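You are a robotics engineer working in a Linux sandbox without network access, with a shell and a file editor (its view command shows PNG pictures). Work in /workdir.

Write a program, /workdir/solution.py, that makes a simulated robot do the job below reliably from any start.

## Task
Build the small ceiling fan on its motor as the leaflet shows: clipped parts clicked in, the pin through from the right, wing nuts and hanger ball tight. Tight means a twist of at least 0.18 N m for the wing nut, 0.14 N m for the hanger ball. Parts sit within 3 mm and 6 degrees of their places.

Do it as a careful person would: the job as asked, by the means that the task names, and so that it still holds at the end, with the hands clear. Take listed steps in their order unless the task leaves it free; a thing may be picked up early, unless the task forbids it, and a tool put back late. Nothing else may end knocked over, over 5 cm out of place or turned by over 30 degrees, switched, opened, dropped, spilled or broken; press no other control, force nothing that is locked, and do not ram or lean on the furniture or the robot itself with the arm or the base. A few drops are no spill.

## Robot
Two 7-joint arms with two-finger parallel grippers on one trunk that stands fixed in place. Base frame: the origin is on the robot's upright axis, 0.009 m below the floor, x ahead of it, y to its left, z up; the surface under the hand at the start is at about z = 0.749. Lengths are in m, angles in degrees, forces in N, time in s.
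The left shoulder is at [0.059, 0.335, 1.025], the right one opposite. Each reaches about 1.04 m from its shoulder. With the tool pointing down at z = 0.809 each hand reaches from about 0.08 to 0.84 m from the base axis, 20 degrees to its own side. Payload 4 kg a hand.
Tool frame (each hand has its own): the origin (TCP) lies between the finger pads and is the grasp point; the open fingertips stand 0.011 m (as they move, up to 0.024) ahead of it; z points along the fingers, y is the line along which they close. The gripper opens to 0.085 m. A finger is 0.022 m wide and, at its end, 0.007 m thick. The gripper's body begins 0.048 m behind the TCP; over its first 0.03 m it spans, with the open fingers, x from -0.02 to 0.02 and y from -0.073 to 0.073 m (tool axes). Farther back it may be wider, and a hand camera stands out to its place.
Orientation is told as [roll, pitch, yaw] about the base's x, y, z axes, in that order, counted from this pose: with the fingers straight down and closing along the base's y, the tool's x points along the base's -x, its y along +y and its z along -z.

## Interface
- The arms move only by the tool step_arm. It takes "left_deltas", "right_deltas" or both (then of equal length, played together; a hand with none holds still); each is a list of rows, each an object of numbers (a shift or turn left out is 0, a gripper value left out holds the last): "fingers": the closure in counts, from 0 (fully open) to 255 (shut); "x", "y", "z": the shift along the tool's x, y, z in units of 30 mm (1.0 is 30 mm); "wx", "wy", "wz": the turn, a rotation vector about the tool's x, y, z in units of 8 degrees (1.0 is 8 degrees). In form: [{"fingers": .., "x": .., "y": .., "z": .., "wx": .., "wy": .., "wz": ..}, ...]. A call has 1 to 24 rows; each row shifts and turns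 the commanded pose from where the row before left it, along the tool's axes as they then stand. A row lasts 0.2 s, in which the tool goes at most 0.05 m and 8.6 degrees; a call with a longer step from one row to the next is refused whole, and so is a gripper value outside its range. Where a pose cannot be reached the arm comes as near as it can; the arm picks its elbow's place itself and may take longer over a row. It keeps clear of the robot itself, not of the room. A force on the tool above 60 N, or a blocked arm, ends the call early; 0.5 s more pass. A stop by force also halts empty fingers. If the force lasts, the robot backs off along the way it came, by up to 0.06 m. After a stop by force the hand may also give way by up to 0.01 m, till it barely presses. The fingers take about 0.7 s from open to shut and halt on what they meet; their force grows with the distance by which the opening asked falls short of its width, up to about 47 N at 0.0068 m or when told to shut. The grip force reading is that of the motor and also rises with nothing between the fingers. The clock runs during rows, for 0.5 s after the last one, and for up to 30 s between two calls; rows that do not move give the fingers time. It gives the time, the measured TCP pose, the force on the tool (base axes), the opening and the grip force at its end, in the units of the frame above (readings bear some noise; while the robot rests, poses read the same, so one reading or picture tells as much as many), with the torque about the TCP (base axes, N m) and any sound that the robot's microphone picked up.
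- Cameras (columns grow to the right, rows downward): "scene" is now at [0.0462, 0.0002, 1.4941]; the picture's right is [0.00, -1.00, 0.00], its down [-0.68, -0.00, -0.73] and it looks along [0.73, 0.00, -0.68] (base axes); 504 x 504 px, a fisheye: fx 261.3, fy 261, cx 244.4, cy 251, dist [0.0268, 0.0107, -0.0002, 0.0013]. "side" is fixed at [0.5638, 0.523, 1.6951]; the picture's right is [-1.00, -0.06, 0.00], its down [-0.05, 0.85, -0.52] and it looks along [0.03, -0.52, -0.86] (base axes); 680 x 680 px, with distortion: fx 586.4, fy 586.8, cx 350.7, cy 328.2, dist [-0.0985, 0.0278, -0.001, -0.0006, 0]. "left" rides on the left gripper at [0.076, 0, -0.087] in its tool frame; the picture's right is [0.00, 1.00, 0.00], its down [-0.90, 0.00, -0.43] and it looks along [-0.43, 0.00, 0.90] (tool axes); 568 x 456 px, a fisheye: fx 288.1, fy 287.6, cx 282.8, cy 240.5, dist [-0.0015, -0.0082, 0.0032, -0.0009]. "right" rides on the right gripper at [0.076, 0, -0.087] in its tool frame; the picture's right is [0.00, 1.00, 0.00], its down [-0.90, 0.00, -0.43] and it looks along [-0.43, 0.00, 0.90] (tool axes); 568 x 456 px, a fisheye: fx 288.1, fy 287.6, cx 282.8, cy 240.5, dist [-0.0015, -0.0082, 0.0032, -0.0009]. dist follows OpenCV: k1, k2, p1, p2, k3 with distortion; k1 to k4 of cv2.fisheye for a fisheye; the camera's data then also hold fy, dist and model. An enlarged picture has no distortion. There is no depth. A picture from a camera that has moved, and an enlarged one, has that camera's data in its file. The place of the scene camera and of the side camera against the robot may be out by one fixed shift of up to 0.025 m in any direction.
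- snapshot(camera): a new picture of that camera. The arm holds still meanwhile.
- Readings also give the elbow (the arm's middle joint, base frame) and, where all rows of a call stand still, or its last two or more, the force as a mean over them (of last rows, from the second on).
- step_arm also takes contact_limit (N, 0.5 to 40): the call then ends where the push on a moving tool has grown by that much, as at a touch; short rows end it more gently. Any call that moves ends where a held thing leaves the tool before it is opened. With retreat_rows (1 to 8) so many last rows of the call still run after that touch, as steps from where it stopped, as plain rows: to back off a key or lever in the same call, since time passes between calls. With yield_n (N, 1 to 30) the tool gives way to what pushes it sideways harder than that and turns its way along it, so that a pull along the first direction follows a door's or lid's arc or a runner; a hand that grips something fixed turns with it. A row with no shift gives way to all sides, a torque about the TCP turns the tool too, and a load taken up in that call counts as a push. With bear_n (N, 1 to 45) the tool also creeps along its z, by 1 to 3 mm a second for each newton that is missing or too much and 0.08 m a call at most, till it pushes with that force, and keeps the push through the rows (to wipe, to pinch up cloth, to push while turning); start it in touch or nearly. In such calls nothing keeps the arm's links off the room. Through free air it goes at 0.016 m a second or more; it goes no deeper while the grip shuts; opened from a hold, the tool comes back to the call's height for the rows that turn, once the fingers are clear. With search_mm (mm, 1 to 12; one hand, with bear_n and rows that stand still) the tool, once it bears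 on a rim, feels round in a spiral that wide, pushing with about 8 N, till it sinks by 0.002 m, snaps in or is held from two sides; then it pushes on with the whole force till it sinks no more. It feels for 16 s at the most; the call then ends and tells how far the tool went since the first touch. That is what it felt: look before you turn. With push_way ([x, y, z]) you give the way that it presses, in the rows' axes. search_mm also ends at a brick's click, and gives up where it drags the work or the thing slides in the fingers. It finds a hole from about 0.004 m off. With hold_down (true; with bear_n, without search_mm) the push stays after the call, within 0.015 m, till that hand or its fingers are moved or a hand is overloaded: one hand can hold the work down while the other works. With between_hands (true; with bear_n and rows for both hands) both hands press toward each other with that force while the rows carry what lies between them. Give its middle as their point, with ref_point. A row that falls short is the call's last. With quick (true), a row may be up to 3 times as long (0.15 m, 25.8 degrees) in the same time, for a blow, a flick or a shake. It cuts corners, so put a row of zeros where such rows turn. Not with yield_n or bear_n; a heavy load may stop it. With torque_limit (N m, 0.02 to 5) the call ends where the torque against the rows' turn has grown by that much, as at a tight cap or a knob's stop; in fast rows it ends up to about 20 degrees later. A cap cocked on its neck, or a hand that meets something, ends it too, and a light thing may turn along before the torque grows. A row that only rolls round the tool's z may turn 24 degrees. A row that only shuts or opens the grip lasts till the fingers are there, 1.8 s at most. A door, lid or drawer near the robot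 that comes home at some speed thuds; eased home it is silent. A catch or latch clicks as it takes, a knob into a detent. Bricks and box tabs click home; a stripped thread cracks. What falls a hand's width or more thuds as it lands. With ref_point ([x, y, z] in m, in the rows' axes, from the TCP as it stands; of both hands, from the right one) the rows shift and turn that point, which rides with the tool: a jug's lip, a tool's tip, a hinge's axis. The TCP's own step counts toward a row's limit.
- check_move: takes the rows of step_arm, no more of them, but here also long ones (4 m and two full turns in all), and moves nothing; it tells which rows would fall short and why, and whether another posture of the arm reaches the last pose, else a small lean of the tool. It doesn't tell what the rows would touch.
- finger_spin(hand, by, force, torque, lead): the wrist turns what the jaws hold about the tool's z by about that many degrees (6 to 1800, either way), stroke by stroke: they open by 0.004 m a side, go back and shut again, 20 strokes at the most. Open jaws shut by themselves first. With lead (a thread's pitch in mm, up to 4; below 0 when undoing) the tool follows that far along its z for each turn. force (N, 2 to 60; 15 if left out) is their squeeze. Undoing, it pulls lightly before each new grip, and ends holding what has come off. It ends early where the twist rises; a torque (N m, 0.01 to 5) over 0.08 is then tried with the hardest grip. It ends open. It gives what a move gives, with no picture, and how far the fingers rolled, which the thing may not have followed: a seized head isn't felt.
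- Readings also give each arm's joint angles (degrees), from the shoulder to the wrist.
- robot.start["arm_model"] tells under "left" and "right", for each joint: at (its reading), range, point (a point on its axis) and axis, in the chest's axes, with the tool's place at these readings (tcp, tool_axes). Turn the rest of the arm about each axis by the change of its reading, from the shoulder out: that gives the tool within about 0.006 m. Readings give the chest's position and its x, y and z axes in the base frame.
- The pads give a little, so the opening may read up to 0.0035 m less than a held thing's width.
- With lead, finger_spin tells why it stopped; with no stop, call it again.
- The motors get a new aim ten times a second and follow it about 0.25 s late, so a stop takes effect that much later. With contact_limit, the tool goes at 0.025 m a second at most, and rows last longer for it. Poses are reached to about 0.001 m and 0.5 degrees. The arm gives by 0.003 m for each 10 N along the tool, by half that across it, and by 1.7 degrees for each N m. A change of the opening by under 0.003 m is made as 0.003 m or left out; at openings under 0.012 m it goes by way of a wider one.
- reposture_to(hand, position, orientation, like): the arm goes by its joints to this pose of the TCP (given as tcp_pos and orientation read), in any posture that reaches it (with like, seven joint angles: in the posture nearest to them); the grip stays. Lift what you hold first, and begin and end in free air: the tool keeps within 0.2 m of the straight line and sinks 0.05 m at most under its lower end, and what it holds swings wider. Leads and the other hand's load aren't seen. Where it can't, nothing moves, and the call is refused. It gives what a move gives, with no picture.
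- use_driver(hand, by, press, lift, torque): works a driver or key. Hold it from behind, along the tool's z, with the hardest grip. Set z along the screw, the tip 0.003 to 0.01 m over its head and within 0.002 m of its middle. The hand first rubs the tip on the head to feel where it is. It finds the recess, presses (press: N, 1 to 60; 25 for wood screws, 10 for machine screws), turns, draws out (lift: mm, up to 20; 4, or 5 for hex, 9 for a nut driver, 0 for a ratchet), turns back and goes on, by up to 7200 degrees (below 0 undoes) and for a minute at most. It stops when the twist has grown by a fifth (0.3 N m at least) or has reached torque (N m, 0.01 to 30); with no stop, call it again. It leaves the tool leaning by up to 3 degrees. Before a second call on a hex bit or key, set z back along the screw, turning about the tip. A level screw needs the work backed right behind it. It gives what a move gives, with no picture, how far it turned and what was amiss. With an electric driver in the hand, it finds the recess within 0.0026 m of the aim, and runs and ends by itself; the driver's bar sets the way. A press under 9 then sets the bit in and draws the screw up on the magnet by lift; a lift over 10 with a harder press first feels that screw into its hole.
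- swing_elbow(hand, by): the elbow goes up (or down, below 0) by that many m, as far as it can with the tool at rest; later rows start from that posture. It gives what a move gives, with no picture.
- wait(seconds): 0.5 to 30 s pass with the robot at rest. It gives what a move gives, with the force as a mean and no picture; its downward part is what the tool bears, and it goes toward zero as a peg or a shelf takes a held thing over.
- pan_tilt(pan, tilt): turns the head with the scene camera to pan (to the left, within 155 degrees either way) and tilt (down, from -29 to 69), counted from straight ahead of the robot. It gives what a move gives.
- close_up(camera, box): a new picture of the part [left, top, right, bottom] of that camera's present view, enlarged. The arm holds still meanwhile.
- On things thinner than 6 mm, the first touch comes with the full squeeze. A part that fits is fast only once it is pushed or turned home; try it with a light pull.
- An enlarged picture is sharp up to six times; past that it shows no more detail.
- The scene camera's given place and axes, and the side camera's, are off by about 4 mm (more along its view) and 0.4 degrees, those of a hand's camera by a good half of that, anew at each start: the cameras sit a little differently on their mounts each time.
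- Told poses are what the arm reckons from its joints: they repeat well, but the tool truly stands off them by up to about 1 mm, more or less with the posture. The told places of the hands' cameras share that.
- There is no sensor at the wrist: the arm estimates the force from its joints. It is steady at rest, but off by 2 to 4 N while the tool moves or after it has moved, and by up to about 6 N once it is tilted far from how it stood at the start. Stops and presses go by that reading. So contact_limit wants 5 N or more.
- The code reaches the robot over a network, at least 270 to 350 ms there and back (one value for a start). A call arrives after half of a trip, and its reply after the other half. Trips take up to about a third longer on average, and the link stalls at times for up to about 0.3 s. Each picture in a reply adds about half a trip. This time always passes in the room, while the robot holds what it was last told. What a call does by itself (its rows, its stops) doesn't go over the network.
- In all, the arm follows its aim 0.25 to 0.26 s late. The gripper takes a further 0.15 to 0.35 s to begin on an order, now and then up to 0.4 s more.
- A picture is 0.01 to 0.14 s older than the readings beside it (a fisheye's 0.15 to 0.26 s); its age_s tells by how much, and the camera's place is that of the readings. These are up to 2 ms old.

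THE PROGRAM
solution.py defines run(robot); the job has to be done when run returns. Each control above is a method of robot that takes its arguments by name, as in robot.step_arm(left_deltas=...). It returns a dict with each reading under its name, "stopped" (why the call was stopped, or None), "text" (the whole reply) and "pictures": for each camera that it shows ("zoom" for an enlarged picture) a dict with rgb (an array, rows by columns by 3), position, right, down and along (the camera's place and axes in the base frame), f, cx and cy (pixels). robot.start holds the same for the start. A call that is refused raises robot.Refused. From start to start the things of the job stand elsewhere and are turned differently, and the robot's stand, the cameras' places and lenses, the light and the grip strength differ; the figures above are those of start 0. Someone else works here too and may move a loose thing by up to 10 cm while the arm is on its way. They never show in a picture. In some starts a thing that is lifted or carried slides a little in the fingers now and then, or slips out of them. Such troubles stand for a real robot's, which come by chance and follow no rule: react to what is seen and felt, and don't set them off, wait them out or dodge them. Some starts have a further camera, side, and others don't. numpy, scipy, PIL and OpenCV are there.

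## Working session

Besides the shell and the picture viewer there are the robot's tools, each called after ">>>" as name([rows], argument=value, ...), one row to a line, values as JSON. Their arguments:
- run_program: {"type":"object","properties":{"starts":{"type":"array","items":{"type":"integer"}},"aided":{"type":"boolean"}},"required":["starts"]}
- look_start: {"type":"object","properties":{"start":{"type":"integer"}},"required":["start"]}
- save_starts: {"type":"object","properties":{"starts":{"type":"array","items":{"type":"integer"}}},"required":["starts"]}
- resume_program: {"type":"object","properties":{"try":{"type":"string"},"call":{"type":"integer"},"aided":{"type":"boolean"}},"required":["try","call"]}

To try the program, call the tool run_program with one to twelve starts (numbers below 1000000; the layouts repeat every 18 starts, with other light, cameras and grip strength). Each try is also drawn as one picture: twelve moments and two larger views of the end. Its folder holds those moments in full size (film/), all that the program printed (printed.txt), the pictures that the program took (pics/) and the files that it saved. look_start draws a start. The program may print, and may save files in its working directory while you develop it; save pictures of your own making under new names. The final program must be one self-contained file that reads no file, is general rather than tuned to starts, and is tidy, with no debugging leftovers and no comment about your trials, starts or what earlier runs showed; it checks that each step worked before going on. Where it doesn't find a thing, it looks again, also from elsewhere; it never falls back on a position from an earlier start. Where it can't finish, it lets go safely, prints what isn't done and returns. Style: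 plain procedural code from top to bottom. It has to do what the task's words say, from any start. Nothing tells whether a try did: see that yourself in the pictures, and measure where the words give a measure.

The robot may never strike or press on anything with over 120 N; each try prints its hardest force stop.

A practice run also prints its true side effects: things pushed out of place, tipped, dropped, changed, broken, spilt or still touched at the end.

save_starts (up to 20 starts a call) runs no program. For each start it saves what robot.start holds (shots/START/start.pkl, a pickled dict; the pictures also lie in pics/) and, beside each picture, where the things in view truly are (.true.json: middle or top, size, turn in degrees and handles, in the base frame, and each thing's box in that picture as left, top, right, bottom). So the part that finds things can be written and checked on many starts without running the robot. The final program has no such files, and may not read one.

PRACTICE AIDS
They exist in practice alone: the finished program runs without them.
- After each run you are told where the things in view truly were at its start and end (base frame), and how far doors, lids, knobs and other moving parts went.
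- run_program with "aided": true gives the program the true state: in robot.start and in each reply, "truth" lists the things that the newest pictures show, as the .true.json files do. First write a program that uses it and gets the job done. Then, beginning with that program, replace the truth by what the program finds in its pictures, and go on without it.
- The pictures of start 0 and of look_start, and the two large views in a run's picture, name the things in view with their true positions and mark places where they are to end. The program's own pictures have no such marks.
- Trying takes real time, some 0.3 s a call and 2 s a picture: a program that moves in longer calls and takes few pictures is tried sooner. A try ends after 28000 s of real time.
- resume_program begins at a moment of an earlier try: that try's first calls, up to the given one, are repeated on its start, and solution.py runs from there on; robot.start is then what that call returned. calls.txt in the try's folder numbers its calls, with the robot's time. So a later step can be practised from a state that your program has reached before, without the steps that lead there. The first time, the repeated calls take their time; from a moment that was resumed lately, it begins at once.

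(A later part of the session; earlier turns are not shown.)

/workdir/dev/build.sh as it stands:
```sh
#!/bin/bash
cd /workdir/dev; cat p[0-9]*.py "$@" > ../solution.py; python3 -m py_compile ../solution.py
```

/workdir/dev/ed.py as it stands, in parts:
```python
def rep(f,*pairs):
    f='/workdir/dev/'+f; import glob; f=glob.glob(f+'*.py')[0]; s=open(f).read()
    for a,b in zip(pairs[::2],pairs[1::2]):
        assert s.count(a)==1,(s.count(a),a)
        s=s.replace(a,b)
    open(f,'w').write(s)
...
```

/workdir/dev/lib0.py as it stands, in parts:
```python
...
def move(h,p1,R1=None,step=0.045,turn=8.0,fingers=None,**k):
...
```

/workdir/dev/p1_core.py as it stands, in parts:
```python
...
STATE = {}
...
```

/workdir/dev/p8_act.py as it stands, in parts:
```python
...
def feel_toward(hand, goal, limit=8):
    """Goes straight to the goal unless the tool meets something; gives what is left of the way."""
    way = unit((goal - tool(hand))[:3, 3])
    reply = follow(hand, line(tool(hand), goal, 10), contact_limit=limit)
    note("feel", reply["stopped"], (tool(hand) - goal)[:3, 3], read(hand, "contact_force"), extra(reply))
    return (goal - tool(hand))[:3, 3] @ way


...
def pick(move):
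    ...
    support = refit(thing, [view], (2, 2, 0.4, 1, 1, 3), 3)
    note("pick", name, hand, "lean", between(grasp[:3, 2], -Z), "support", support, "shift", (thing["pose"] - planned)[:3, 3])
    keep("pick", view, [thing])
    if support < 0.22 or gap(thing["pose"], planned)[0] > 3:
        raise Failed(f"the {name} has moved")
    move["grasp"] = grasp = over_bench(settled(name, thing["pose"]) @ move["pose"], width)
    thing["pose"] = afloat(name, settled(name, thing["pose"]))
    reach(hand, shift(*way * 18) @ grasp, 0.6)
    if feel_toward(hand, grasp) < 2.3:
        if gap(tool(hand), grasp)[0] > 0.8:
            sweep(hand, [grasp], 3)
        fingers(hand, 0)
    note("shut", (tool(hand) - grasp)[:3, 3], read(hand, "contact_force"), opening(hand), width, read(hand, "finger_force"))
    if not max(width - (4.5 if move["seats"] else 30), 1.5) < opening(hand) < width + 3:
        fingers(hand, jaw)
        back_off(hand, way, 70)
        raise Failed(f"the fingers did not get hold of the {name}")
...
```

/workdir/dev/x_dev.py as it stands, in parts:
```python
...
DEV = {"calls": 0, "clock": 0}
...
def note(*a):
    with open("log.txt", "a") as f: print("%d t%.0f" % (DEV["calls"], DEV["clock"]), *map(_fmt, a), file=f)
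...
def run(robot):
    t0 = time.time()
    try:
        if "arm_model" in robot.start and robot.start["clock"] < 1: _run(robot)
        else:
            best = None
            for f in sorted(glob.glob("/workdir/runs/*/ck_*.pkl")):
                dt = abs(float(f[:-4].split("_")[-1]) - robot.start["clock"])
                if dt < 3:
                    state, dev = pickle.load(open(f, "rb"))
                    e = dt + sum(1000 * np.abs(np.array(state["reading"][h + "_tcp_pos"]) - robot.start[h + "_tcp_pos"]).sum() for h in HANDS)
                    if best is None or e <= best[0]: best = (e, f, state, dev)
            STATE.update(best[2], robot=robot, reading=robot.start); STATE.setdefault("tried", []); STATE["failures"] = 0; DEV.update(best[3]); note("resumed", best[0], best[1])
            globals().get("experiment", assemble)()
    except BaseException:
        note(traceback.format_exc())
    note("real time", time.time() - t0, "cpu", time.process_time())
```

```bash
cd /workdir; ls runs/031_start10 | grep -v "^k\|^ck"; ls runs/031_start10/film; ./P <<'E'
from ed import *
rep('p8','if feel_toward(hand, grasp) < 2.3:','if feel_toward(hand, grasp) < (2.3 if move["seats"] else 4):')
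rep('x_dev','''    note("real time"''','''    if "truth" in DEV and "motor" in STATE: pickle.dump((DEV["truth"], STATE["motor"]), open("end.pkl", "wb"))
    note("real time"''')
E
dev/build.sh x_dev.py
```

```text
calls.txt
film
film.png
log.txt
pics
printed.txt
solution.py
00_0s.png
01_82s.png
02_140s.png
03_310s.png
04_600s.png
05_921s.png
06_1134s.png
07_1550s.png
08_2114s.png
09_2746s.png
10_3057s.png
11_3418s.png
```

>>> run_program(starts=[3,6,7,8,9,11,12,13,14,15,16,17], aided=true)

```text
start 3: the program ran to its end; ended at 3003 s after 1574 calls; force stops 0; side effects: none; picture: runs/032_start3/film.png
truly, at the start (base frame, m): small blade middle [0.502, 0.152, 0.759], turned -84.0 degrees; blade clamp middle [0.76, -0.393, 0.765], turned -12.0 degrees; small blade middle [0.632, 0.194, 0.766], turned 84.0 degrees; blade clamp middle [0.753, -0.435, 0.765], turned -4.0 degrees; small blade middle [0.722, 0.185, 0.766], turned 84.0 degrees; blade clamp middle [0.75, -0.5, 0.765], turned -9.0 degrees; small blade middle [0.848, 0.2, 0.76], turned 71.0 degrees; blade clamp middle [0.744, -0.563, 0.765], turned -6.0 degrees; short downrod middle [0.605, -0.385, 0.816], turned -96.0 degrees; clevis pin middle [0.671, -0.44, 0.754], turned 117.0 degrees; yoke cover middle [0.513, -0.405, 0.776], turned -102.0 degrees; ceiling canopy middle [0.466, -0.559, 0.765], turned -127.0 degrees; wing nut middle [0.652, -0.303, 0.754], turned -79.0 degrees; wing nut middle [0.679, -0.422, 0.754], turned -66.0 degrees; wing nut middle [0.663, -0.519, 0.757], turned -4.0 degrees; wing nut middle [0.608, -0.546, 0.754], turned -9.0 degrees
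truly, at the end (base frame, m): small blade middle [0.568, -0.024, 0.803], turned 128.0 degrees; blade clamp middle [0.718, -0.212, 0.809], turned -51.0 degrees; small blade middle [0.786, -0.049, 0.803], turned 37.0 degrees; blade clamp middle [0.597, -0.198, 0.809], turned 38.0 degrees; small blade middle [0.761, -0.266, 0.803], turned -52.0 degrees; blade clamp middle [0.61, -0.078, 0.809], turned -52.0 degrees; small blade middle [0.543, -0.241, 0.803], turned -142.0 degrees; blade clamp middle [0.731, -0.091, 0.809], turned 37.0 degrees; short downrod middle [0.664, -0.145, 0.863], turned -98.0 degrees; clevis pin middle [0.664, -0.146, 0.82], turned -96.0 degrees; yoke cover middle [0.664, -0.145, 0.829], turned -74.0 degrees; ceiling canopy middle [0.664, -0.145, 0.874], turned 48.0 degrees; wing nut middle [0.61, -0.078, 0.821], turned -38.0 degrees; wing nut middle [0.718, -0.212, 0.821], turned 52.0 degrees; wing nut middle [0.731, -0.091, 0.821], turned -121.0 degrees; wing nut middle [0.597, -0.199, 0.821], turned -63.0 degrees
Setback: the wing nut has moved.
Setback: the wing nut is not where it was.
The fan is built.

start 6: the program ran to its end; ended at 2926 s after 1615 calls; force stops 0; side effects: none; picture: runs/032_start6/film.png
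truly, at the start (base frame, m): small blade middle [0.508, 0.301, 0.745], turned -73.0 degrees; blade clamp middle [0.774, -0.216, 0.749], turned -4.0 degrees; small blade middle [0.634, 0.37, 0.751], turned 86.0 degrees; blade clamp middle [0.774, -0.29, 0.749], turned -3.0 degrees; small blade middle [0.724, 0.363, 0.751], turned 86.0 degrees; blade clamp middle [0.766, -0.329, 0.749], turned -8.0 degrees; small blade middle [0.909, 0.395, 0.737], turned 145.0 degrees; blade clamp middle [0.761, -0.384, 0.749], turned -4.0 degrees; short downrod middle [0.619, -0.209, 0.801], turned -94.0 degrees; clevis pin middle [0.709, -0.154, 0.739], turned -109.0 degrees; yoke cover middle [0.487, -0.178, 0.76], turned 105.0 degrees; ceiling canopy middle [0.501, -0.322, 0.749], turned 94.0 degrees; wing nut middle [0.87, -0.21, 0.739], turned -171.0 degrees; wing nut middle [0.816, -0.168, 0.741], turned -6.0 degrees; wing nut middle [0.68, -0.353, 0.739], turned -5.0 degrees; wing nut middle [0.804, -0.444, 0.739], turned -97.0 degrees
truly, at the end (base frame, m): small blade middle [0.793, 0.13, 0.788], turned 38.0 degrees; blade clamp middle [0.607, -0.023, 0.793], turned 39.0 degrees; small blade middle [0.553, -0.066, 0.788], turned -141.0 degrees; blade clamp middle [0.728, -0.034, 0.793], turned -50.0 degrees; small blade middle [0.575, 0.153, 0.788], turned 128.0 degrees; blade clamp middle [0.618, 0.098, 0.793], turned -51.0 degrees; small blade middle [0.771, -0.087, 0.788], turned -51.0 degrees; blade clamp middle [0.739, 0.088, 0.793], turned 40.0 degrees; short downrod middle [0.673, 0.032, 0.848], turned -97.0 degrees; clevis pin middle [0.673, 0.031, 0.804], turned -95.0 degrees; yoke cover middle [0.673, 0.032, 0.813], turned 52.0 degrees; ceiling canopy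 middle [0.672, 0.032, 0.858], turned -161.0 degrees; wing nut middle [0.607, -0.023, 0.805], turned 163.0 degrees; wing nut middle [0.728, -0.034, 0.805], turned 38.0 degrees; wing nut middle [0.739, 0.087, 0.805], turned 124.0 degrees; wing nut middle [0.618, 0.098, 0.805], turned 83.0 degrees
Setback: the wing nut has moved.
Setback: the wing nut is not where it was.
The fan is built.

start 7: the program ran to its end; ended at 2895 s after 1565 calls; force stops 0; side effects: none; picture: runs/032_start7/film.png
truly, at the start (base frame, m): small blade middle [0.526, 0.257, 0.768], turned 88.0 degrees; blade clamp middle [0.777, -0.328, 0.766], turned -2.0 degrees; small blade middle [0.678, 0.093, 0.754], turned -3.0 degrees; blade clamp middle [0.775, -0.384, 0.766], turned -2.0 degrees; small blade middle [0.706, 0.25, 0.768], turned 88.0 degrees; blade clamp middle [0.769, -0.443, 0.766], turned -1.0 degrees; small blade middle [0.884, 0.221, 0.754], turned 157.0 degrees; blade clamp middle [0.77, -0.496, 0.766], turned -2.0 degrees; short downrod middle [0.622, -0.326, 0.818], turned -92.0 degrees; clevis pin middle [0.65, -0.464, 0.756], turned 86.0 degrees; yoke cover middle [0.501, -0.308, 0.777], turned 11.0 degrees; ceiling canopy middle [0.547, -0.6, 0.766], turned -153.0 degrees; wing nut middle [0.731, -0.274, 0.756], turned 100.0 degrees; wing nut middle [0.665, -0.299, 0.756], turned -133.0 degrees; wing nut middle [0.688, -0.402, 0.758], turned -12.0 degrees; wing nut middle [0.559, -0.493, 0.756], turned 25.0 degrees
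truly, at the end (base frame, m): small blade middle [0.783, 0.02, 0.805], turned 40.0 degrees; blade clamp middle [0.725, -0.147, 0.81], turned -49.0 degrees; small blade middle [0.564, 0.033, 0.805], turned 130.0 degrees; blade clamp middle [0.731, -0.025, 0.81], turned 42.0 degrees; small blade middle [0.769, -0.199, 0.805], turned -50.0 degrees; blade clamp middle [0.609, -0.019, 0.81], turned -49.0 degrees; small blade middle [0.552, -0.187, 0.805], turned -138.0 degrees; blade clamp middle [0.603, -0.141, 0.81], turned 42.0 degrees; short downrod middle [0.667, -0.083, 0.865], turned -94.0 degrees; clevis pin middle [0.667, -0.084, 0.821], turned -93.0 degrees; yoke cover middle [0.667, -0.083, 0.83], turned 95.0 degrees; ceiling canopy middle [0.666, -0.083, 0.875], turned -15.0 degrees; wing nut middle [0.603, -0.141, 0.822], turned 103.0 degrees; wing nut middle [0.725, -0.146, 0.822], turned 159.0 degrees; wing nut middle [0.609, -0.019, 0.822], turned -21.0 degrees; wing nut middle [0.73, -0.025, 0.822], turned 102.0 degrees
Setback: the fingers did not get hold of the clamp.
Setback: the fingers did not get hold of the clamp.
Setback: the arm fell short.
The fan is built.

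start 8: the program ran to its end; ended at 2847 s after 1579 calls; force stops 0; side effects: none; picture: runs/032_start8/film.png
truly, at the start (base frame, m): small blade middle [0.474, 0.142, 0.759], turned -101.0 degrees; blade clamp middle [0.735, -0.31, 0.762], turned -7.0 degrees; small blade middle [0.666, 0.1, 0.75], turned 0.0 degrees; blade clamp middle [0.728, -0.365, 0.762], turned -7.0 degrees; small blade middle [0.707, 0.271, 0.764], turned 83.0 degrees; blade clamp middle [0.722, -0.421, 0.762], turned -7.0 degrees; small blade middle [0.848, 0.321, 0.751], turned -62.0 degrees; blade clamp middle [0.715, -0.477, 0.762], turned -7.0 degrees; short downrod middle [0.58, -0.297, 0.814], turned -97.0 degrees; clevis pin middle [0.504, -0.23, 0.752], turned -128.0 degrees; yoke cover middle [0.46, -0.346, 0.773], turned 53.0 degrees; ceiling canopy middle [0.447, -0.577, 0.762], turned 93.0 degrees; wing nut middle [0.668, -0.187, 0.754], turned -26.0 degrees; wing nut middle [0.637, -0.326, 0.754], turned 1.0 degrees; wing nut middle [0.788, -0.418, 0.752], turned 59.0 degrees; wing nut middle [0.798, -0.484, 0.752], turned 136.0 degrees
truly, at the end (base frame, m): small blade middle [0.55, 0.066, 0.801], turned 126.0 degrees; blade clamp middle [0.696, -0.125, 0.806], turned 128.0 degrees; small blade middle [0.766, 0.037, 0.801], turned 37.0 degrees; blade clamp middle [0.576, -0.11, 0.806], turned 37.0 degrees; small blade middle [0.52, -0.152, 0.801], turned -143.0 degrees; blade clamp middle [0.59, 0.011, 0.806], turned 127.0 degrees; small blade middle [0.739, -0.179, 0.801], turned -52.0 degrees; blade clamp middle [0.711, -0.004, 0.806], turned 37.0 degrees; short downrod middle [0.644, -0.057, 0.861], turned -100.0 degrees; clevis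 pin middle [0.643, -0.058, 0.817], turned -97.0 degrees; yoke cover middle [0.644, -0.057, 0.826], turned 55.0 degrees; ceiling canopy middle [0.643, -0.058, 0.871], turned 67.0 degrees; wing nut middle [0.696, -0.125, 0.818], turned 179.0 degrees; wing nut middle [0.576, -0.11, 0.818], turned -7.0 degrees; wing nut middle [0.59, 0.011, 0.818], turned 134.0 degrees; wing nut middle [0.711, -0.004, 0.818], turned 69.0 degrees
Setback: the blade had to be drawn out first.
Setback: the wing nut has moved.
Setback: the wing nut is not where it was.
The fan is built.

start 9: the program ran to its end; ended at 3568 s after 1872 calls; force stops 0; side effects: none; picture: runs/032_start9/film.png
truly, at the start (base frame, m): small blade middle [0.545, 0.268, 0.766], turned 87.0 degrees; blade clamp middle [0.79, -0.31, 0.764], turned -5.0 degrees; small blade middle [0.635, 0.263, 0.766], turned 87.0 degrees; blade clamp middle [0.785, -0.378, 0.764], turned -4.0 degrees; small blade middle [0.725, 0.258, 0.766], turned 87.0 degrees; blade clamp middle [0.779, -0.429, 0.764], turned 5.0 degrees; small blade middle [0.84, -0.067, 0.752], turned -93.0 degrees; blade clamp middle [0.776, -0.487, 0.764], turned -2.0 degrees; short downrod middle [0.632, -0.317, 0.816], turned -93.0 degrees; clevis pin middle [0.709, -0.328, 0.754], turned 150.0 degrees; yoke cover middle [0.626, -0.23, 0.775], turned -170.0 degrees; ceiling canopy middle [0.576, -0.581, 0.764], turned 118.0 degrees; wing nut middle [0.768, -0.24, 0.754], turned -17.0 degrees; wing nut middle [0.71, -0.37, 0.756], turned -3.0 degrees; wing nut middle [0.702, -0.443, 0.756], turned -7.0 degrees; wing nut middle [0.598, -0.462, 0.756], turned -20.0 degrees
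truly, at the end (base frame, m): small blade middle [0.563, -0.175, 0.803], turned -140.0 degrees; blade clamp middle [0.737, -0.139, 0.808], turned -49.0 degrees; small blade middle [0.799, 0.026, 0.803], turned 39.0 degrees; blade clamp middle [0.616, -0.13, 0.808], turned 41.0 degrees; small blade middle [0.581, 0.044, 0.803], turned 129.0 degrees; blade clamp middle [0.624, -0.009, 0.808], turned -49.0 degrees; small blade middle [0.783, -0.191, 0.803], turned -49.0 degrees; blade clamp middle [0.745, -0.018, 0.808], turned 41.0 degrees; short downrod middle [0.681, -0.074, 0.863], turned 84.0 degrees; clevis pin middle [0.681, -0.075, 0.819], turned -93.0 degrees; yoke cover middle [0.681, -0.074, 0.828], turned -13.0 degrees; ceiling canopy middle [0.681, -0.074, 0.873], turned -102.0 degrees; wing nut middle [0.737, -0.139, 0.82], turned 11.0 degrees; wing nut middle [0.616, -0.131, 0.82], turned 4.0 degrees; wing nut middle [0.624, -0.009, 0.82], turned -165.0 degrees; wing nut middle [0.746, -0.017, 0.82], turned 59.0 degrees
Setback: the terminal block is not home.
Setback: the capacitor has moved.
Setback: the blade had to be drawn out first.
Setback: the blade had to be drawn out first.
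Setback: the blade had to be drawn out first.
Setback: the wing nut is not yet tight.
Setback: the wing nut has moved.
Setback: the wing nut is not where it was.
Setback: the wing nut is not where it was.
Setback: the wing nut is not where it was.
The fan is built.

start 11: the program ran to its end; ended at 3738 s after 1913 calls; force stops 0; side effects: none; picture: runs/032_start11/film.png
truly, at the start (base frame, m): small blade middle [0.533, 0.272, 0.762], turned 88.0 degrees; blade clamp middle [0.79, -0.313, 0.761], turned 2.0 degrees; small blade middle [0.556, 0.125, 0.748], turned -1.0 degrees; blade clamp middle [0.782, -0.37, 0.761], turned -4.0 degrees; small blade middle [0.713, 0.265, 0.762], turned 88.0 degrees; blade clamp middle [0.785, -0.436, 0.761], turned -2.0 degrees; small blade middle [0.849, 0.182, 0.749], turned 73.0 degrees; blade clamp middle [0.782, -0.48, 0.761], turned -2.0 degrees; short downrod middle [0.632, -0.311, 0.812], turned -92.0 degrees; clevis pin middle [0.609, -0.378, 0.756], turned -77.0 degrees; yoke cover middle [0.538, -0.278, 0.772], turned 169.0 degrees; ceiling canopy middle [0.883, -0.5, 0.761], turned -11.0 degrees; wing nut middle [0.766, -0.235, 0.75], turned -163.0 degrees; wing nut middle [0.698, -0.325, 0.75], turned 127.0 degrees; wing nut middle [0.722, -0.443, 0.75], turned 127.0 degrees; wing nut middle [0.662, -0.491, 0.75], turned 172.0 degrees
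truly, at the end (base frame, m): small blade middle [0.792, 0.036, 0.799], turned 41.0 degrees; blade clamp middle [0.734, -0.132, 0.805], turned -47.0 degrees; small blade middle [0.573, 0.048, 0.799], turned 131.0 degrees; blade clamp middle [0.613, -0.126, 0.805], turned 42.0 degrees; small blade middle [0.78, -0.182, 0.799], turned -48.0 degrees; blade clamp middle [0.74, -0.009, 0.805], turned 42.0 degrees; small blade middle [0.561, -0.171, 0.799], turned -139.0 degrees; blade clamp middle [0.618, -0.004, 0.805], turned -49.0 degrees; short downrod middle [0.676, -0.068, 0.859], turned 85.0 degrees; clevis pin middle [0.676, -0.069, 0.816], turned -93.0 degrees; yoke cover middle [0.676, -0.068, 0.825], turned 174.0 degrees; ceiling canopy middle [0.676, -0.068, 0.87], turned -18.0 degrees; wing nut middle [0.618, -0.004, 0.817], turned 158.0 degrees; wing nut middle [0.734, -0.131, 0.817], turned 66.0 degrees; wing nut middle [0.613, -0.126, 0.817], turned 103.0 degrees; wing nut middle [0.74, -0.01, 0.817], turned 120.0 degrees
Setback: the blade had to be drawn out first.
Setback: the blade had to be drawn out first.
Setback: the blade had to be drawn out first.
Setback: the blade had to be drawn out first.
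Setback: the blade had to be drawn out first.
Setback: the blade had to be drawn out first.
Setback: the blade had to be drawn out first.
Setback: the blade had to be drawn out first.
The fan is built.

start 12: the program ran to its end; ended at 3190 s after 1724 calls; force stops 0; side effects: none; picture: runs/032_start12/film.png
truly, at the start (base frame, m): small blade middle [0.498, 0.401, 0.759], turned -92.0 degrees; blade clamp middle [0.766, -0.208, 0.767], turned -10.0 degrees; small blade middle [0.717, 0.412, 0.768], turned -81.0 degrees; blade clamp middle [0.762, -0.27, 0.767], turned -4.0 degrees; small blade middle [0.639, 0.198, 0.756], turned 176.0 degrees; blade clamp middle [0.762, -0.323, 0.767], turned -5.0 degrees; small blade middle [0.856, 0.219, 0.759], turned 73.0 degrees; blade clamp middle [0.754, -0.388, 0.767], turned -6.0 degrees; short downrod middle [0.611, -0.207, 0.818], turned -94.0 degrees; clevis pin middle [0.592, -0.165, 0.756], turned -175.0 degrees; yoke cover middle [0.484, -0.189, 0.778], turned -107.0 degrees; ceiling canopy middle [0.474, -0.308, 0.767], turned -91.0 degrees; wing nut middle [0.683, -0.131, 0.756], turned 57.0 degrees; wing nut middle [0.79, -0.154, 0.756], turned 76.0 degrees; wing nut middle [0.683, -0.343, 0.759], turned -33.0 degrees; wing nut middle [0.688, -0.398, 0.756], turned 29.0 degrees
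truly, at the end (base frame, m): small blade middle [0.547, -0.065, 0.805], turned -140.0 degrees; blade clamp middle [0.6, -0.021, 0.811], turned 40.0 degrees; small blade middle [0.784, 0.134, 0.805], turned 39.0 degrees; blade clamp middle [0.721, -0.03, 0.811], turned -49.0 degrees; small blade middle [0.566, 0.154, 0.805], turned 129.0 degrees; blade clamp middle [0.609, 0.1, 0.811], turned -51.0 degrees; small blade middle [0.766, -0.082, 0.805], turned -49.0 degrees; blade clamp middle [0.73, 0.091, 0.811], turned 39.0 degrees; short downrod middle [0.664, 0.035, 0.865], turned -95.0 degrees; clevis pin middle [0.664, 0.034, 0.822], turned -94.0 degrees; yoke cover middle [0.664, 0.035, 0.831], turned 1.0 degrees; ceiling canopy middle [0.664, 0.035, 0.876], turned 150.0 degrees; wing nut middle [0.721, -0.03, 0.823], turned -7.0 degrees; wing nut middle [0.73, 0.091, 0.823], turned -127.0 degrees; wing nut middle [0.599, -0.021, 0.823], turned -149.0 degrees; wing nut middle [0.609, 0.1, 0.823], turned 91.0 degrees
Setback: the blade had to be drawn out first.
Setback: the arm fell short.
Setback: the wing nut is not where it was.
Setback: the wing nut is not yet tight.
Setback: the wing nut is not yet tight.
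The fan is built.

start 13: the program ran to its end; ended at 3517 s after 1892 calls; force stops 0; side effects: none; picture: runs/032_start13/film.png
truly, at the start (base frame, m): small blade middle [0.533, 0.382, 0.756], turned 84.0 degrees; blade clamp middle [0.751, -0.21, 0.755], turned -10.0 degrees; small blade middle [0.622, 0.373, 0.756], turned 84.0 degrees; blade clamp middle [0.744, -0.273, 0.755], turned -6.0 degrees; small blade middle [0.712, 0.364, 0.756], turned 84.0 degrees; blade clamp middle [0.738, -0.335, 0.755], turned 2.0 degrees; small blade middle [0.859, 0.429, 0.743], turned 120.0 degrees; blade clamp middle [0.733, -0.384, 0.755], turned -6.0 degrees; short downrod middle [0.595, -0.206, 0.806], turned -96.0 degrees; clevis pin middle [0.623, -0.329, 0.744], turned -148.0 degrees; yoke cover middle [0.46, -0.167, 0.766], turned 149.0 degrees; ceiling canopy middle [0.461, -0.315, 0.755], turned 84.0 degrees; wing nut middle [0.75, -0.152, 0.747], turned -40.0 degrees; wing nut middle [0.666, -0.22, 0.744], turned -69.0 degrees; wing nut middle [0.658, -0.277, 0.747], turned -9.0 degrees; wing nut middle [0.642, -0.352, 0.744], turned 62.0 degrees
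truly, at the end (base frame, m): small blade middle [0.776, 0.129, 0.793], turned 37.0 degrees; blade clamp middle [0.587, -0.02, 0.799], turned 39.0 degrees; small blade middle [0.532, -0.063, 0.793], turned -142.0 degrees; blade clamp middle [0.708, -0.033, 0.799], turned -51.0 degrees; small blade middle [0.559, 0.156, 0.793], turned 127.0 degrees; blade clamp middle [0.6, 0.101, 0.799], turned -52.0 degrees; small blade middle [0.751, -0.087, 0.793], turned -51.0 degrees; blade clamp middle [0.721, 0.088, 0.799], turned 37.0 degrees; short downrod middle [0.654, 0.034, 0.853], turned -97.0 degrees; clevis pin middle [0.654, 0.032, 0.81], turned -96.0 degrees; yoke cover middle [0.654, 0.034, 0.819], turned 71.0 degrees; ceiling canopy middle [0.654, 0.034, 0.864], turned -147.0 degrees; wing nut middle [0.708, -0.033, 0.811], turned 17.0 degrees; wing nut middle [0.587, -0.02, 0.811], turned 134.0 degrees; wing nut middle [0.6, 0.101, 0.811], turned -114.0 degrees; wing nut middle [0.721, 0.088, 0.811], turned 74.0 degrees
Setback: the blade has slipped out.
Setback: the blade had to be drawn out first.
Setback: the blade had to be drawn out first.
Setback: the clamp has slipped out.
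Setback: the wing nut is not yet tight.
The fan is built.

start 14: the program ran to its end; ended at 3641 s after 2006 calls; force stops 2, the hardest at 60 N; side effects: none; picture: runs/032_start14/film.png
truly, at the start (base frame, m): small blade middle [0.493, 0.35, 0.751], turned 79.0 degrees; blade clamp middle [0.763, -0.286, 0.761], turned 0.0 degrees; small blade middle [0.62, 0.294, 0.763], turned 86.0 degrees; blade clamp middle [0.763, -0.347, 0.761], turned -4.0 degrees; small blade middle [0.663, 0.11, 0.749], turned 175.0 degrees; blade clamp middle [0.757, -0.412, 0.761], turned -12.0 degrees; small blade middle [0.811, 0.25, 0.757], turned -173.0 degrees; blade clamp middle [0.755, -0.458, 0.761], turned -4.0 degrees; short downrod middle [0.611, -0.285, 0.813], turned -94.0 degrees; clevis pin middle [0.491, -0.269, 0.751], turned 12.0 degrees; yoke cover middle [0.461, -0.169, 0.772], turned -33.0 degrees; ceiling canopy middle [0.486, -0.485, 0.761], turned 13.0 degrees; wing nut middle [0.753, -0.231, 0.751], turned 32.0 degrees; wing nut middle [0.663, -0.304, 0.751], turned 158.0 degrees; wing nut middle [0.691, -0.365, 0.751], turned -70.0 degrees; wing nut middle [0.654, -0.485, 0.751], turned -93.0 degrees
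truly, at the end (base frame, m): small blade middle [0.782, 0.056, 0.8], turned 39.0 degrees; blade clamp middle [0.598, -0.099, 0.805], turned 41.0 degrees; small blade middle [0.763, -0.161, 0.8], turned -50.0 degrees; blade clamp middle [0.719, -0.108, 0.805], turned -50.0 degrees; small blade middle [0.563, 0.076, 0.8], turned 129.0 degrees; blade clamp middle [0.607, 0.022, 0.805], turned -50.0 degrees; small blade middle [0.545, -0.144, 0.8], turned -140.0 degrees; blade clamp middle [0.728, 0.013, 0.805], turned 39.0 degrees; short downrod middle [0.663, -0.043, 0.86], turned 85.0 degrees; clevis pin middle [0.663, -0.045, 0.816], turned -93.0 degrees; yoke cover middle [0.663, -0.043, 0.825], turned 28.0 degrees; ceiling canopy middle [0.663, -0.043, 0.87], turned 13.0 degrees; wing nut middle [0.597, -0.099, 0.817], turned 8.0 degrees; wing nut middle [0.719, -0.109, 0.817], turned 125.0 degrees; wing nut middle [0.728, 0.013, 0.817], turned 119.0 degrees; wing nut middle [0.607, 0.022, 0.817], turned 165.0 degrees
Setback: the terminal block has moved.
Setback: the terminal block is not where it was.
Setback: the arm fell short.
Setback: the wing nut is not yet tight.
Setback: the wing nut has moved.
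Setback: the wing nut is not yet tight.
Setback: the wing nut is not yet tight.
Setback: the wing nut is not yet tight.
Setback: the wing nut is not yet tight.
Setback: the wing nut is not yet tight.
Setback: the hanger ball is not home.
The fan is built.

start 15: the program ran to its end; ended at 3466 s after 1830 calls; force stops 0; side effects: none; picture: runs/032_start15/film.png
truly, at the start (base frame, m): small blade middle [0.528, 0.217, 0.756], turned 87.0 degrees; blade clamp middle [0.769, -0.372, 0.755], turned -3.0 degrees; small blade middle [0.618, 0.212, 0.756], turned 87.0 degrees; blade clamp middle [0.768, -0.428, 0.755], turned 1.0 degrees; small blade middle [0.726, 0.129, 0.755], turned 85.0 degrees; blade clamp middle [0.764, -0.475, 0.755], turned 4.0 degrees; small blade middle [0.881, 0.192, 0.743], turned -104.0 degrees; blade clamp middle [0.76, -0.54, 0.755], turned -3.0 degrees; short downrod middle [0.614, -0.368, 0.806], turned -93.0 degrees; clevis pin middle [0.594, -0.53, 0.744], turned 171.0 degrees; yoke cover middle [0.465, -0.374, 0.766], turned 158.0 degrees; ceiling canopy middle [0.484, -0.573, 0.755], turned 72.0 degrees; wing nut middle [0.692, -0.315, 0.745], turned -80.0 degrees; wing nut middle [0.698, -0.378, 0.745], turned -71.0 degrees; wing nut middle [0.686, -0.491, 0.745], turned -13.0 degrees; wing nut middle [0.753, -0.595, 0.745], turned -144.0 degrees
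truly, at the end (base frame, m): small blade middle [0.766, -0.242, 0.793], turned -48.0 degrees; blade clamp middle [0.72, -0.19, 0.799], turned -50.0 degrees; small blade middle [0.781, -0.025, 0.793], turned 40.0 degrees; blade clamp middle [0.599, -0.182, 0.799], turned 40.0 degrees; small blade middle [0.563, -0.007, 0.793], turned 129.0 degrees; blade clamp middle [0.728, -0.069, 0.799], turned 40.0 degrees; small blade middle [0.546, -0.226, 0.793], turned -140.0 degrees; blade clamp middle [0.607, -0.06, 0.799], turned 130.0 degrees; short downrod middle [0.663, -0.125, 0.853], turned 84.0 degrees; clevis pin middle [0.663, -0.127, 0.81], turned -94.0 degrees; yoke cover middle [0.663, -0.126, 0.819], turned 160.0 degrees; ceiling canopy middle [0.663, -0.125, 0.864], turned 144.0 degrees; wing nut middle [0.72, -0.19, 0.811], turned 4.0 degrees; wing nut middle [0.598, -0.182, 0.811], turned 112.0 degrees; wing nut middle [0.728, -0.069, 0.811], turned 104.0 degrees; wing nut middle [0.607, -0.061, 0.811], turned 159.0 degrees
Setback: the terminal block has moved.
Setback: the terminal block is not where it was.
Setback: the blade had to be drawn out first.
Setback: the blade had to be drawn out first.
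Setback: the blade had to be drawn out first.
Setback: the blade had to be drawn out first.
Setback: the blade had to be drawn out first.
Setback: the blade had to be drawn out first.
Setback: the blade had to be drawn out first.
The fan is built.

start 16: the program ran to its end; ended at 6709 s after 3789 calls; force stops 0; side effects: none; picture: runs/032_start16/film.png
truly, at the start (base frame, m): small blade middle [0.482, 0.211, 0.749], turned 81.0 degrees; blade clamp middle [0.782, -0.343, 0.759], turned 3.0 degrees; small blade middle [0.618, 0.24, 0.761], turned 88.0 degrees; blade clamp middle [0.773, -0.389, 0.759], turned -3.0 degrees; small blade middle [0.708, 0.237, 0.761], turned 88.0 degrees; blade clamp middle [0.774, -0.455, 0.759], turned -4.0 degrees; small blade middle [0.887, 0.24, 0.749], turned -125.0 degrees; blade clamp middle [0.773, -0.508, 0.759], turned -2.0 degrees; short downrod middle [0.625, -0.339, 0.811], turned -92.0 degrees; clevis pin middle [0.617, -0.275, 0.749], turned 75.0 degrees; yoke cover middle [0.495, -0.297, 0.77], turned -101.0 degrees; ceiling canopy middle [0.484, -0.472, 0.759], turned 146.0 degrees; wing nut middle [0.702, -0.322, 0.749], turned 70.0 degrees; wing nut middle [0.67, -0.273, 0.751], turned -8.0 degrees; wing nut middle [0.724, -0.448, 0.749], turned -93.0 degrees; wing nut middle [0.823, -0.557, 0.749], turned 140.0 degrees
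truly, at the end (base frame, m): small blade middle [0.774, -0.21, 0.798], turned -49.0 degrees; blade clamp middle [0.728, -0.159, 0.803], turned -47.0 degrees; small blade middle [0.785, 0.008, 0.798], turned 41.0 degrees; blade clamp middle [0.733, -0.037, 0.803], turned 41.0 degrees; small blade middle [0.567, 0.02, 0.798], turned 131.0 degrees; blade clamp middle [0.607, -0.153, 0.803], turned 43.0 degrees; small blade middle [0.556, -0.2, 0.798], turned -137.0 degrees; blade clamp middle [0.612, -0.032, 0.803], turned -49.0 degrees; short downrod middle [0.67, -0.096, 0.858], turned 88.0 degrees; clevis pin middle [0.67, -0.096, 0.814], turned -92.0 degrees; yoke cover middle [0.671, -0.095, 0.823], turned 56.0 degrees; ceiling canopy middle [0.671, -0.096, 0.868], turned -117.0 degrees; wing nut middle [0.607, -0.154, 0.815], turned -70.0 degrees; wing nut middle [0.728, -0.159, 0.815], turned 60.0 degrees; wing nut middle [0.733, -0.037, 0.815], turned -117.0 degrees; wing nut middle [0.612, -0.032, 0.815], turned 176.0 degrees
Setback: the blade had to be drawn out first.
Setback: the blade had to be drawn out first.
Setback: the blade had to be drawn out first.
Setback: the fingers did not get hold of the blade.
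Setback: the fingers did not get hold of the clamp.
Setback: the clamp has slipped out.
Setback: the wing nut is not yet tight.
Setback: the wing nut is not yet tight.
Setback: the wing nut is not yet tight.
Setback: the wing nut is not yet tight.
Setback: the wing nut has shifted in the fingers.
Setback: the hanger ball has slipped out.
Setback: no hanger ball is to be seen.
Setback: no hanger ball is to be seen.
Setback: no hanger ball is to be seen.
Setback: no hanger ball is to be seen.
Setback: no hanger ball is to be seen.
Setback: no hanger ball is to be seen.
Setback: no hanger ball is to be seen.
Setback: no hanger ball is to be seen.
Setback: no hanger ball is to be seen.
Not done: hanger ball.

start 17: the program ran to its end; ended at 3468 s after 1834 calls; force stops 0; side effects: none; picture: runs/032_start17/film.png
truly, at the start (base frame, m): small blade middle [0.522, 0.276, 0.75], turned 84.0 degrees; blade clamp middle [0.728, -0.327, 0.748], turned -9.0 degrees; small blade middle [0.611, 0.265, 0.75], turned 84.0 degrees; blade clamp middle [0.724, -0.381, 0.748], turned -6.0 degrees; small blade middle [0.767, 0.144, 0.746], turned -2.0 degrees; blade clamp middle [0.718, -0.437, 0.748], turned -6.0 degrees; small blade middle [0.879, 0.238, 0.736], turned -8.0 degrees; blade clamp middle [0.712, -0.493, 0.748], turned -6.0 degrees; short downrod middle [0.576, -0.313, 0.8], turned -96.0 degrees; clevis pin middle [0.557, -0.357, 0.744], turned 135.0 degrees; yoke cover middle [0.436, -0.323, 0.759], turned 134.0 degrees; ceiling canopy middle [0.512, -0.6, 0.748], turned 161.0 degrees; wing nut middle [0.669, -0.261, 0.738], turned -174.0 degrees; wing nut middle [0.664, -0.378, 0.738], turned -43.0 degrees; wing nut middle [0.65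, -0.328, 0.738], turned -40.0 degrees; wing nut middle [0.594, -0.459, 0.738], turned 50.0 degrees
truly, at the end (base frame, m): small blade middle [0.733, -0.196, 0.787], turned -53.0 degrees; blade clamp middle [0.691, -0.141, 0.792], turned 128.0 degrees; small blade middle [0.762, 0.02, 0.787], turned 36.0 degrees; blade clamp middle [0.571, -0.126, 0.792], turned 37.0 degrees; small blade middle [0.545, 0.05, 0.787], turned 126.0 degrees; blade clamp middle [0.585, -0.006, 0.792], turned 127.0 degrees; small blade middle [0.515, -0.168, 0.787], turned -143.0 degrees; blade clamp middle [0.707, -0.021, 0.792], turned 37.0 degrees; short downrod middle [0.639, -0.074, 0.847], turned -99.0 degrees; clevis pin middle [0.638, -0.075, 0.803], turned -97.0 degrees; yoke cover middle [0.638, -0.074, 0.812], turned 130.0 degrees; ceiling canopy middle [0.638, -0.074, 0.857], turned 164.0 degrees; wing nut middle [0.691, -0.142, 0.804], turned -21.0 degrees; wing nut middle [0.57, -0.127, 0.804], turned 95.0 degrees; wing nut middle [0.706, -0.021, 0.804], turned -165.0 degrees; wing nut middle [0.585, -0.006, 0.804], turned 160.0 degrees
Setback: the terminal block has moved.
Setback: the terminal block is not where it was.
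Setback: the fingers did not get hold of the clamp.
Setback: the wing nut is not where it was.
Setback: the wing nut is not yet tight.
Setback: the wing nut is not where it was.
Setback: the wing nut is not yet tight.
The fan is built.
```

```bash
cd /workdir; mkdir -p bak/032; cp dev/p*.py bak/032/; ./Q 032 16 | grep -B12 -A14 "ball has slipped"; ./Q 032 14 | grep -B6 -A6 "STOPPED.*force"
```

```text
1923 shut [0.02 0.19 0.27] [2. 0.5 2. ] 4.80 4 46.3
1926 load canopy 0.35 0.57 [0.34 0.31 0.43] [-1.75 0.4 -0.1 ] w 4.80 0
1931 load canopy 0.57 0.56 [0.03 0.06 -0.01] [0.12 0.01 0.01] w 4.80 0
1939 let go canopy 0.52 (0.48 0.29) 0.61
1940 FITTED canopy [-0.24 -1.19 0.61] 0.02 failures 0
1949 inspect hanger ball False 0.93 0.50 [0.01 0.11 -0.2 ] low -0.42 tilt 0.43
1958 sway 0.48 [0.62 0.38 -0.13] [-0.01 0.1 120. ]
1964 pick hanger ball right lean 10.00 support 0.58 shift [0.08 -0.38 0.02]
1968 shut [-0.09 0.45 0.28] [0.5 -0.6 3.1] 38.90 40 47.6
1971 load hanger ball 0.35 0.61 [0.38 -0. 0.11] [-0.68 -0.23 -0.13] w 38.90 0
1973 STOPPED step_arm row 11 (right hand): the held thing left the tool
1973 SOUND heard thud
1973 FAILED advance (hanger ball) the hanger ball has slipped out
2171 FAILED advance (hanger ball) no hanger ball is to be seen
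2370 FAILED advance (hanger ball) no hanger ball is to be seen
2570 FAILED advance (hanger ball) no hanger ball is to be seen
2771 stock 2 False ((hanger ball 0.73)) MISSING ()
2771 REFUTED hanger ball
2772 FAILED advance (hanger ball) no hanger ball is to be seen
2974 FAILED advance (hanger ball) no hanger ball is to be seen
3182 FAILED advance (hanger ball) no hanger ball is to be seen
3381 FAILED advance (hanger ball) no hanger ball is to be seen
3591 FAILED advance (hanger ball) no hanger ball is to be seen
3787 FAILED advance (hanger ball) no hanger ball is to be seen
3789 real time 6478.93 cpu 404.15
```

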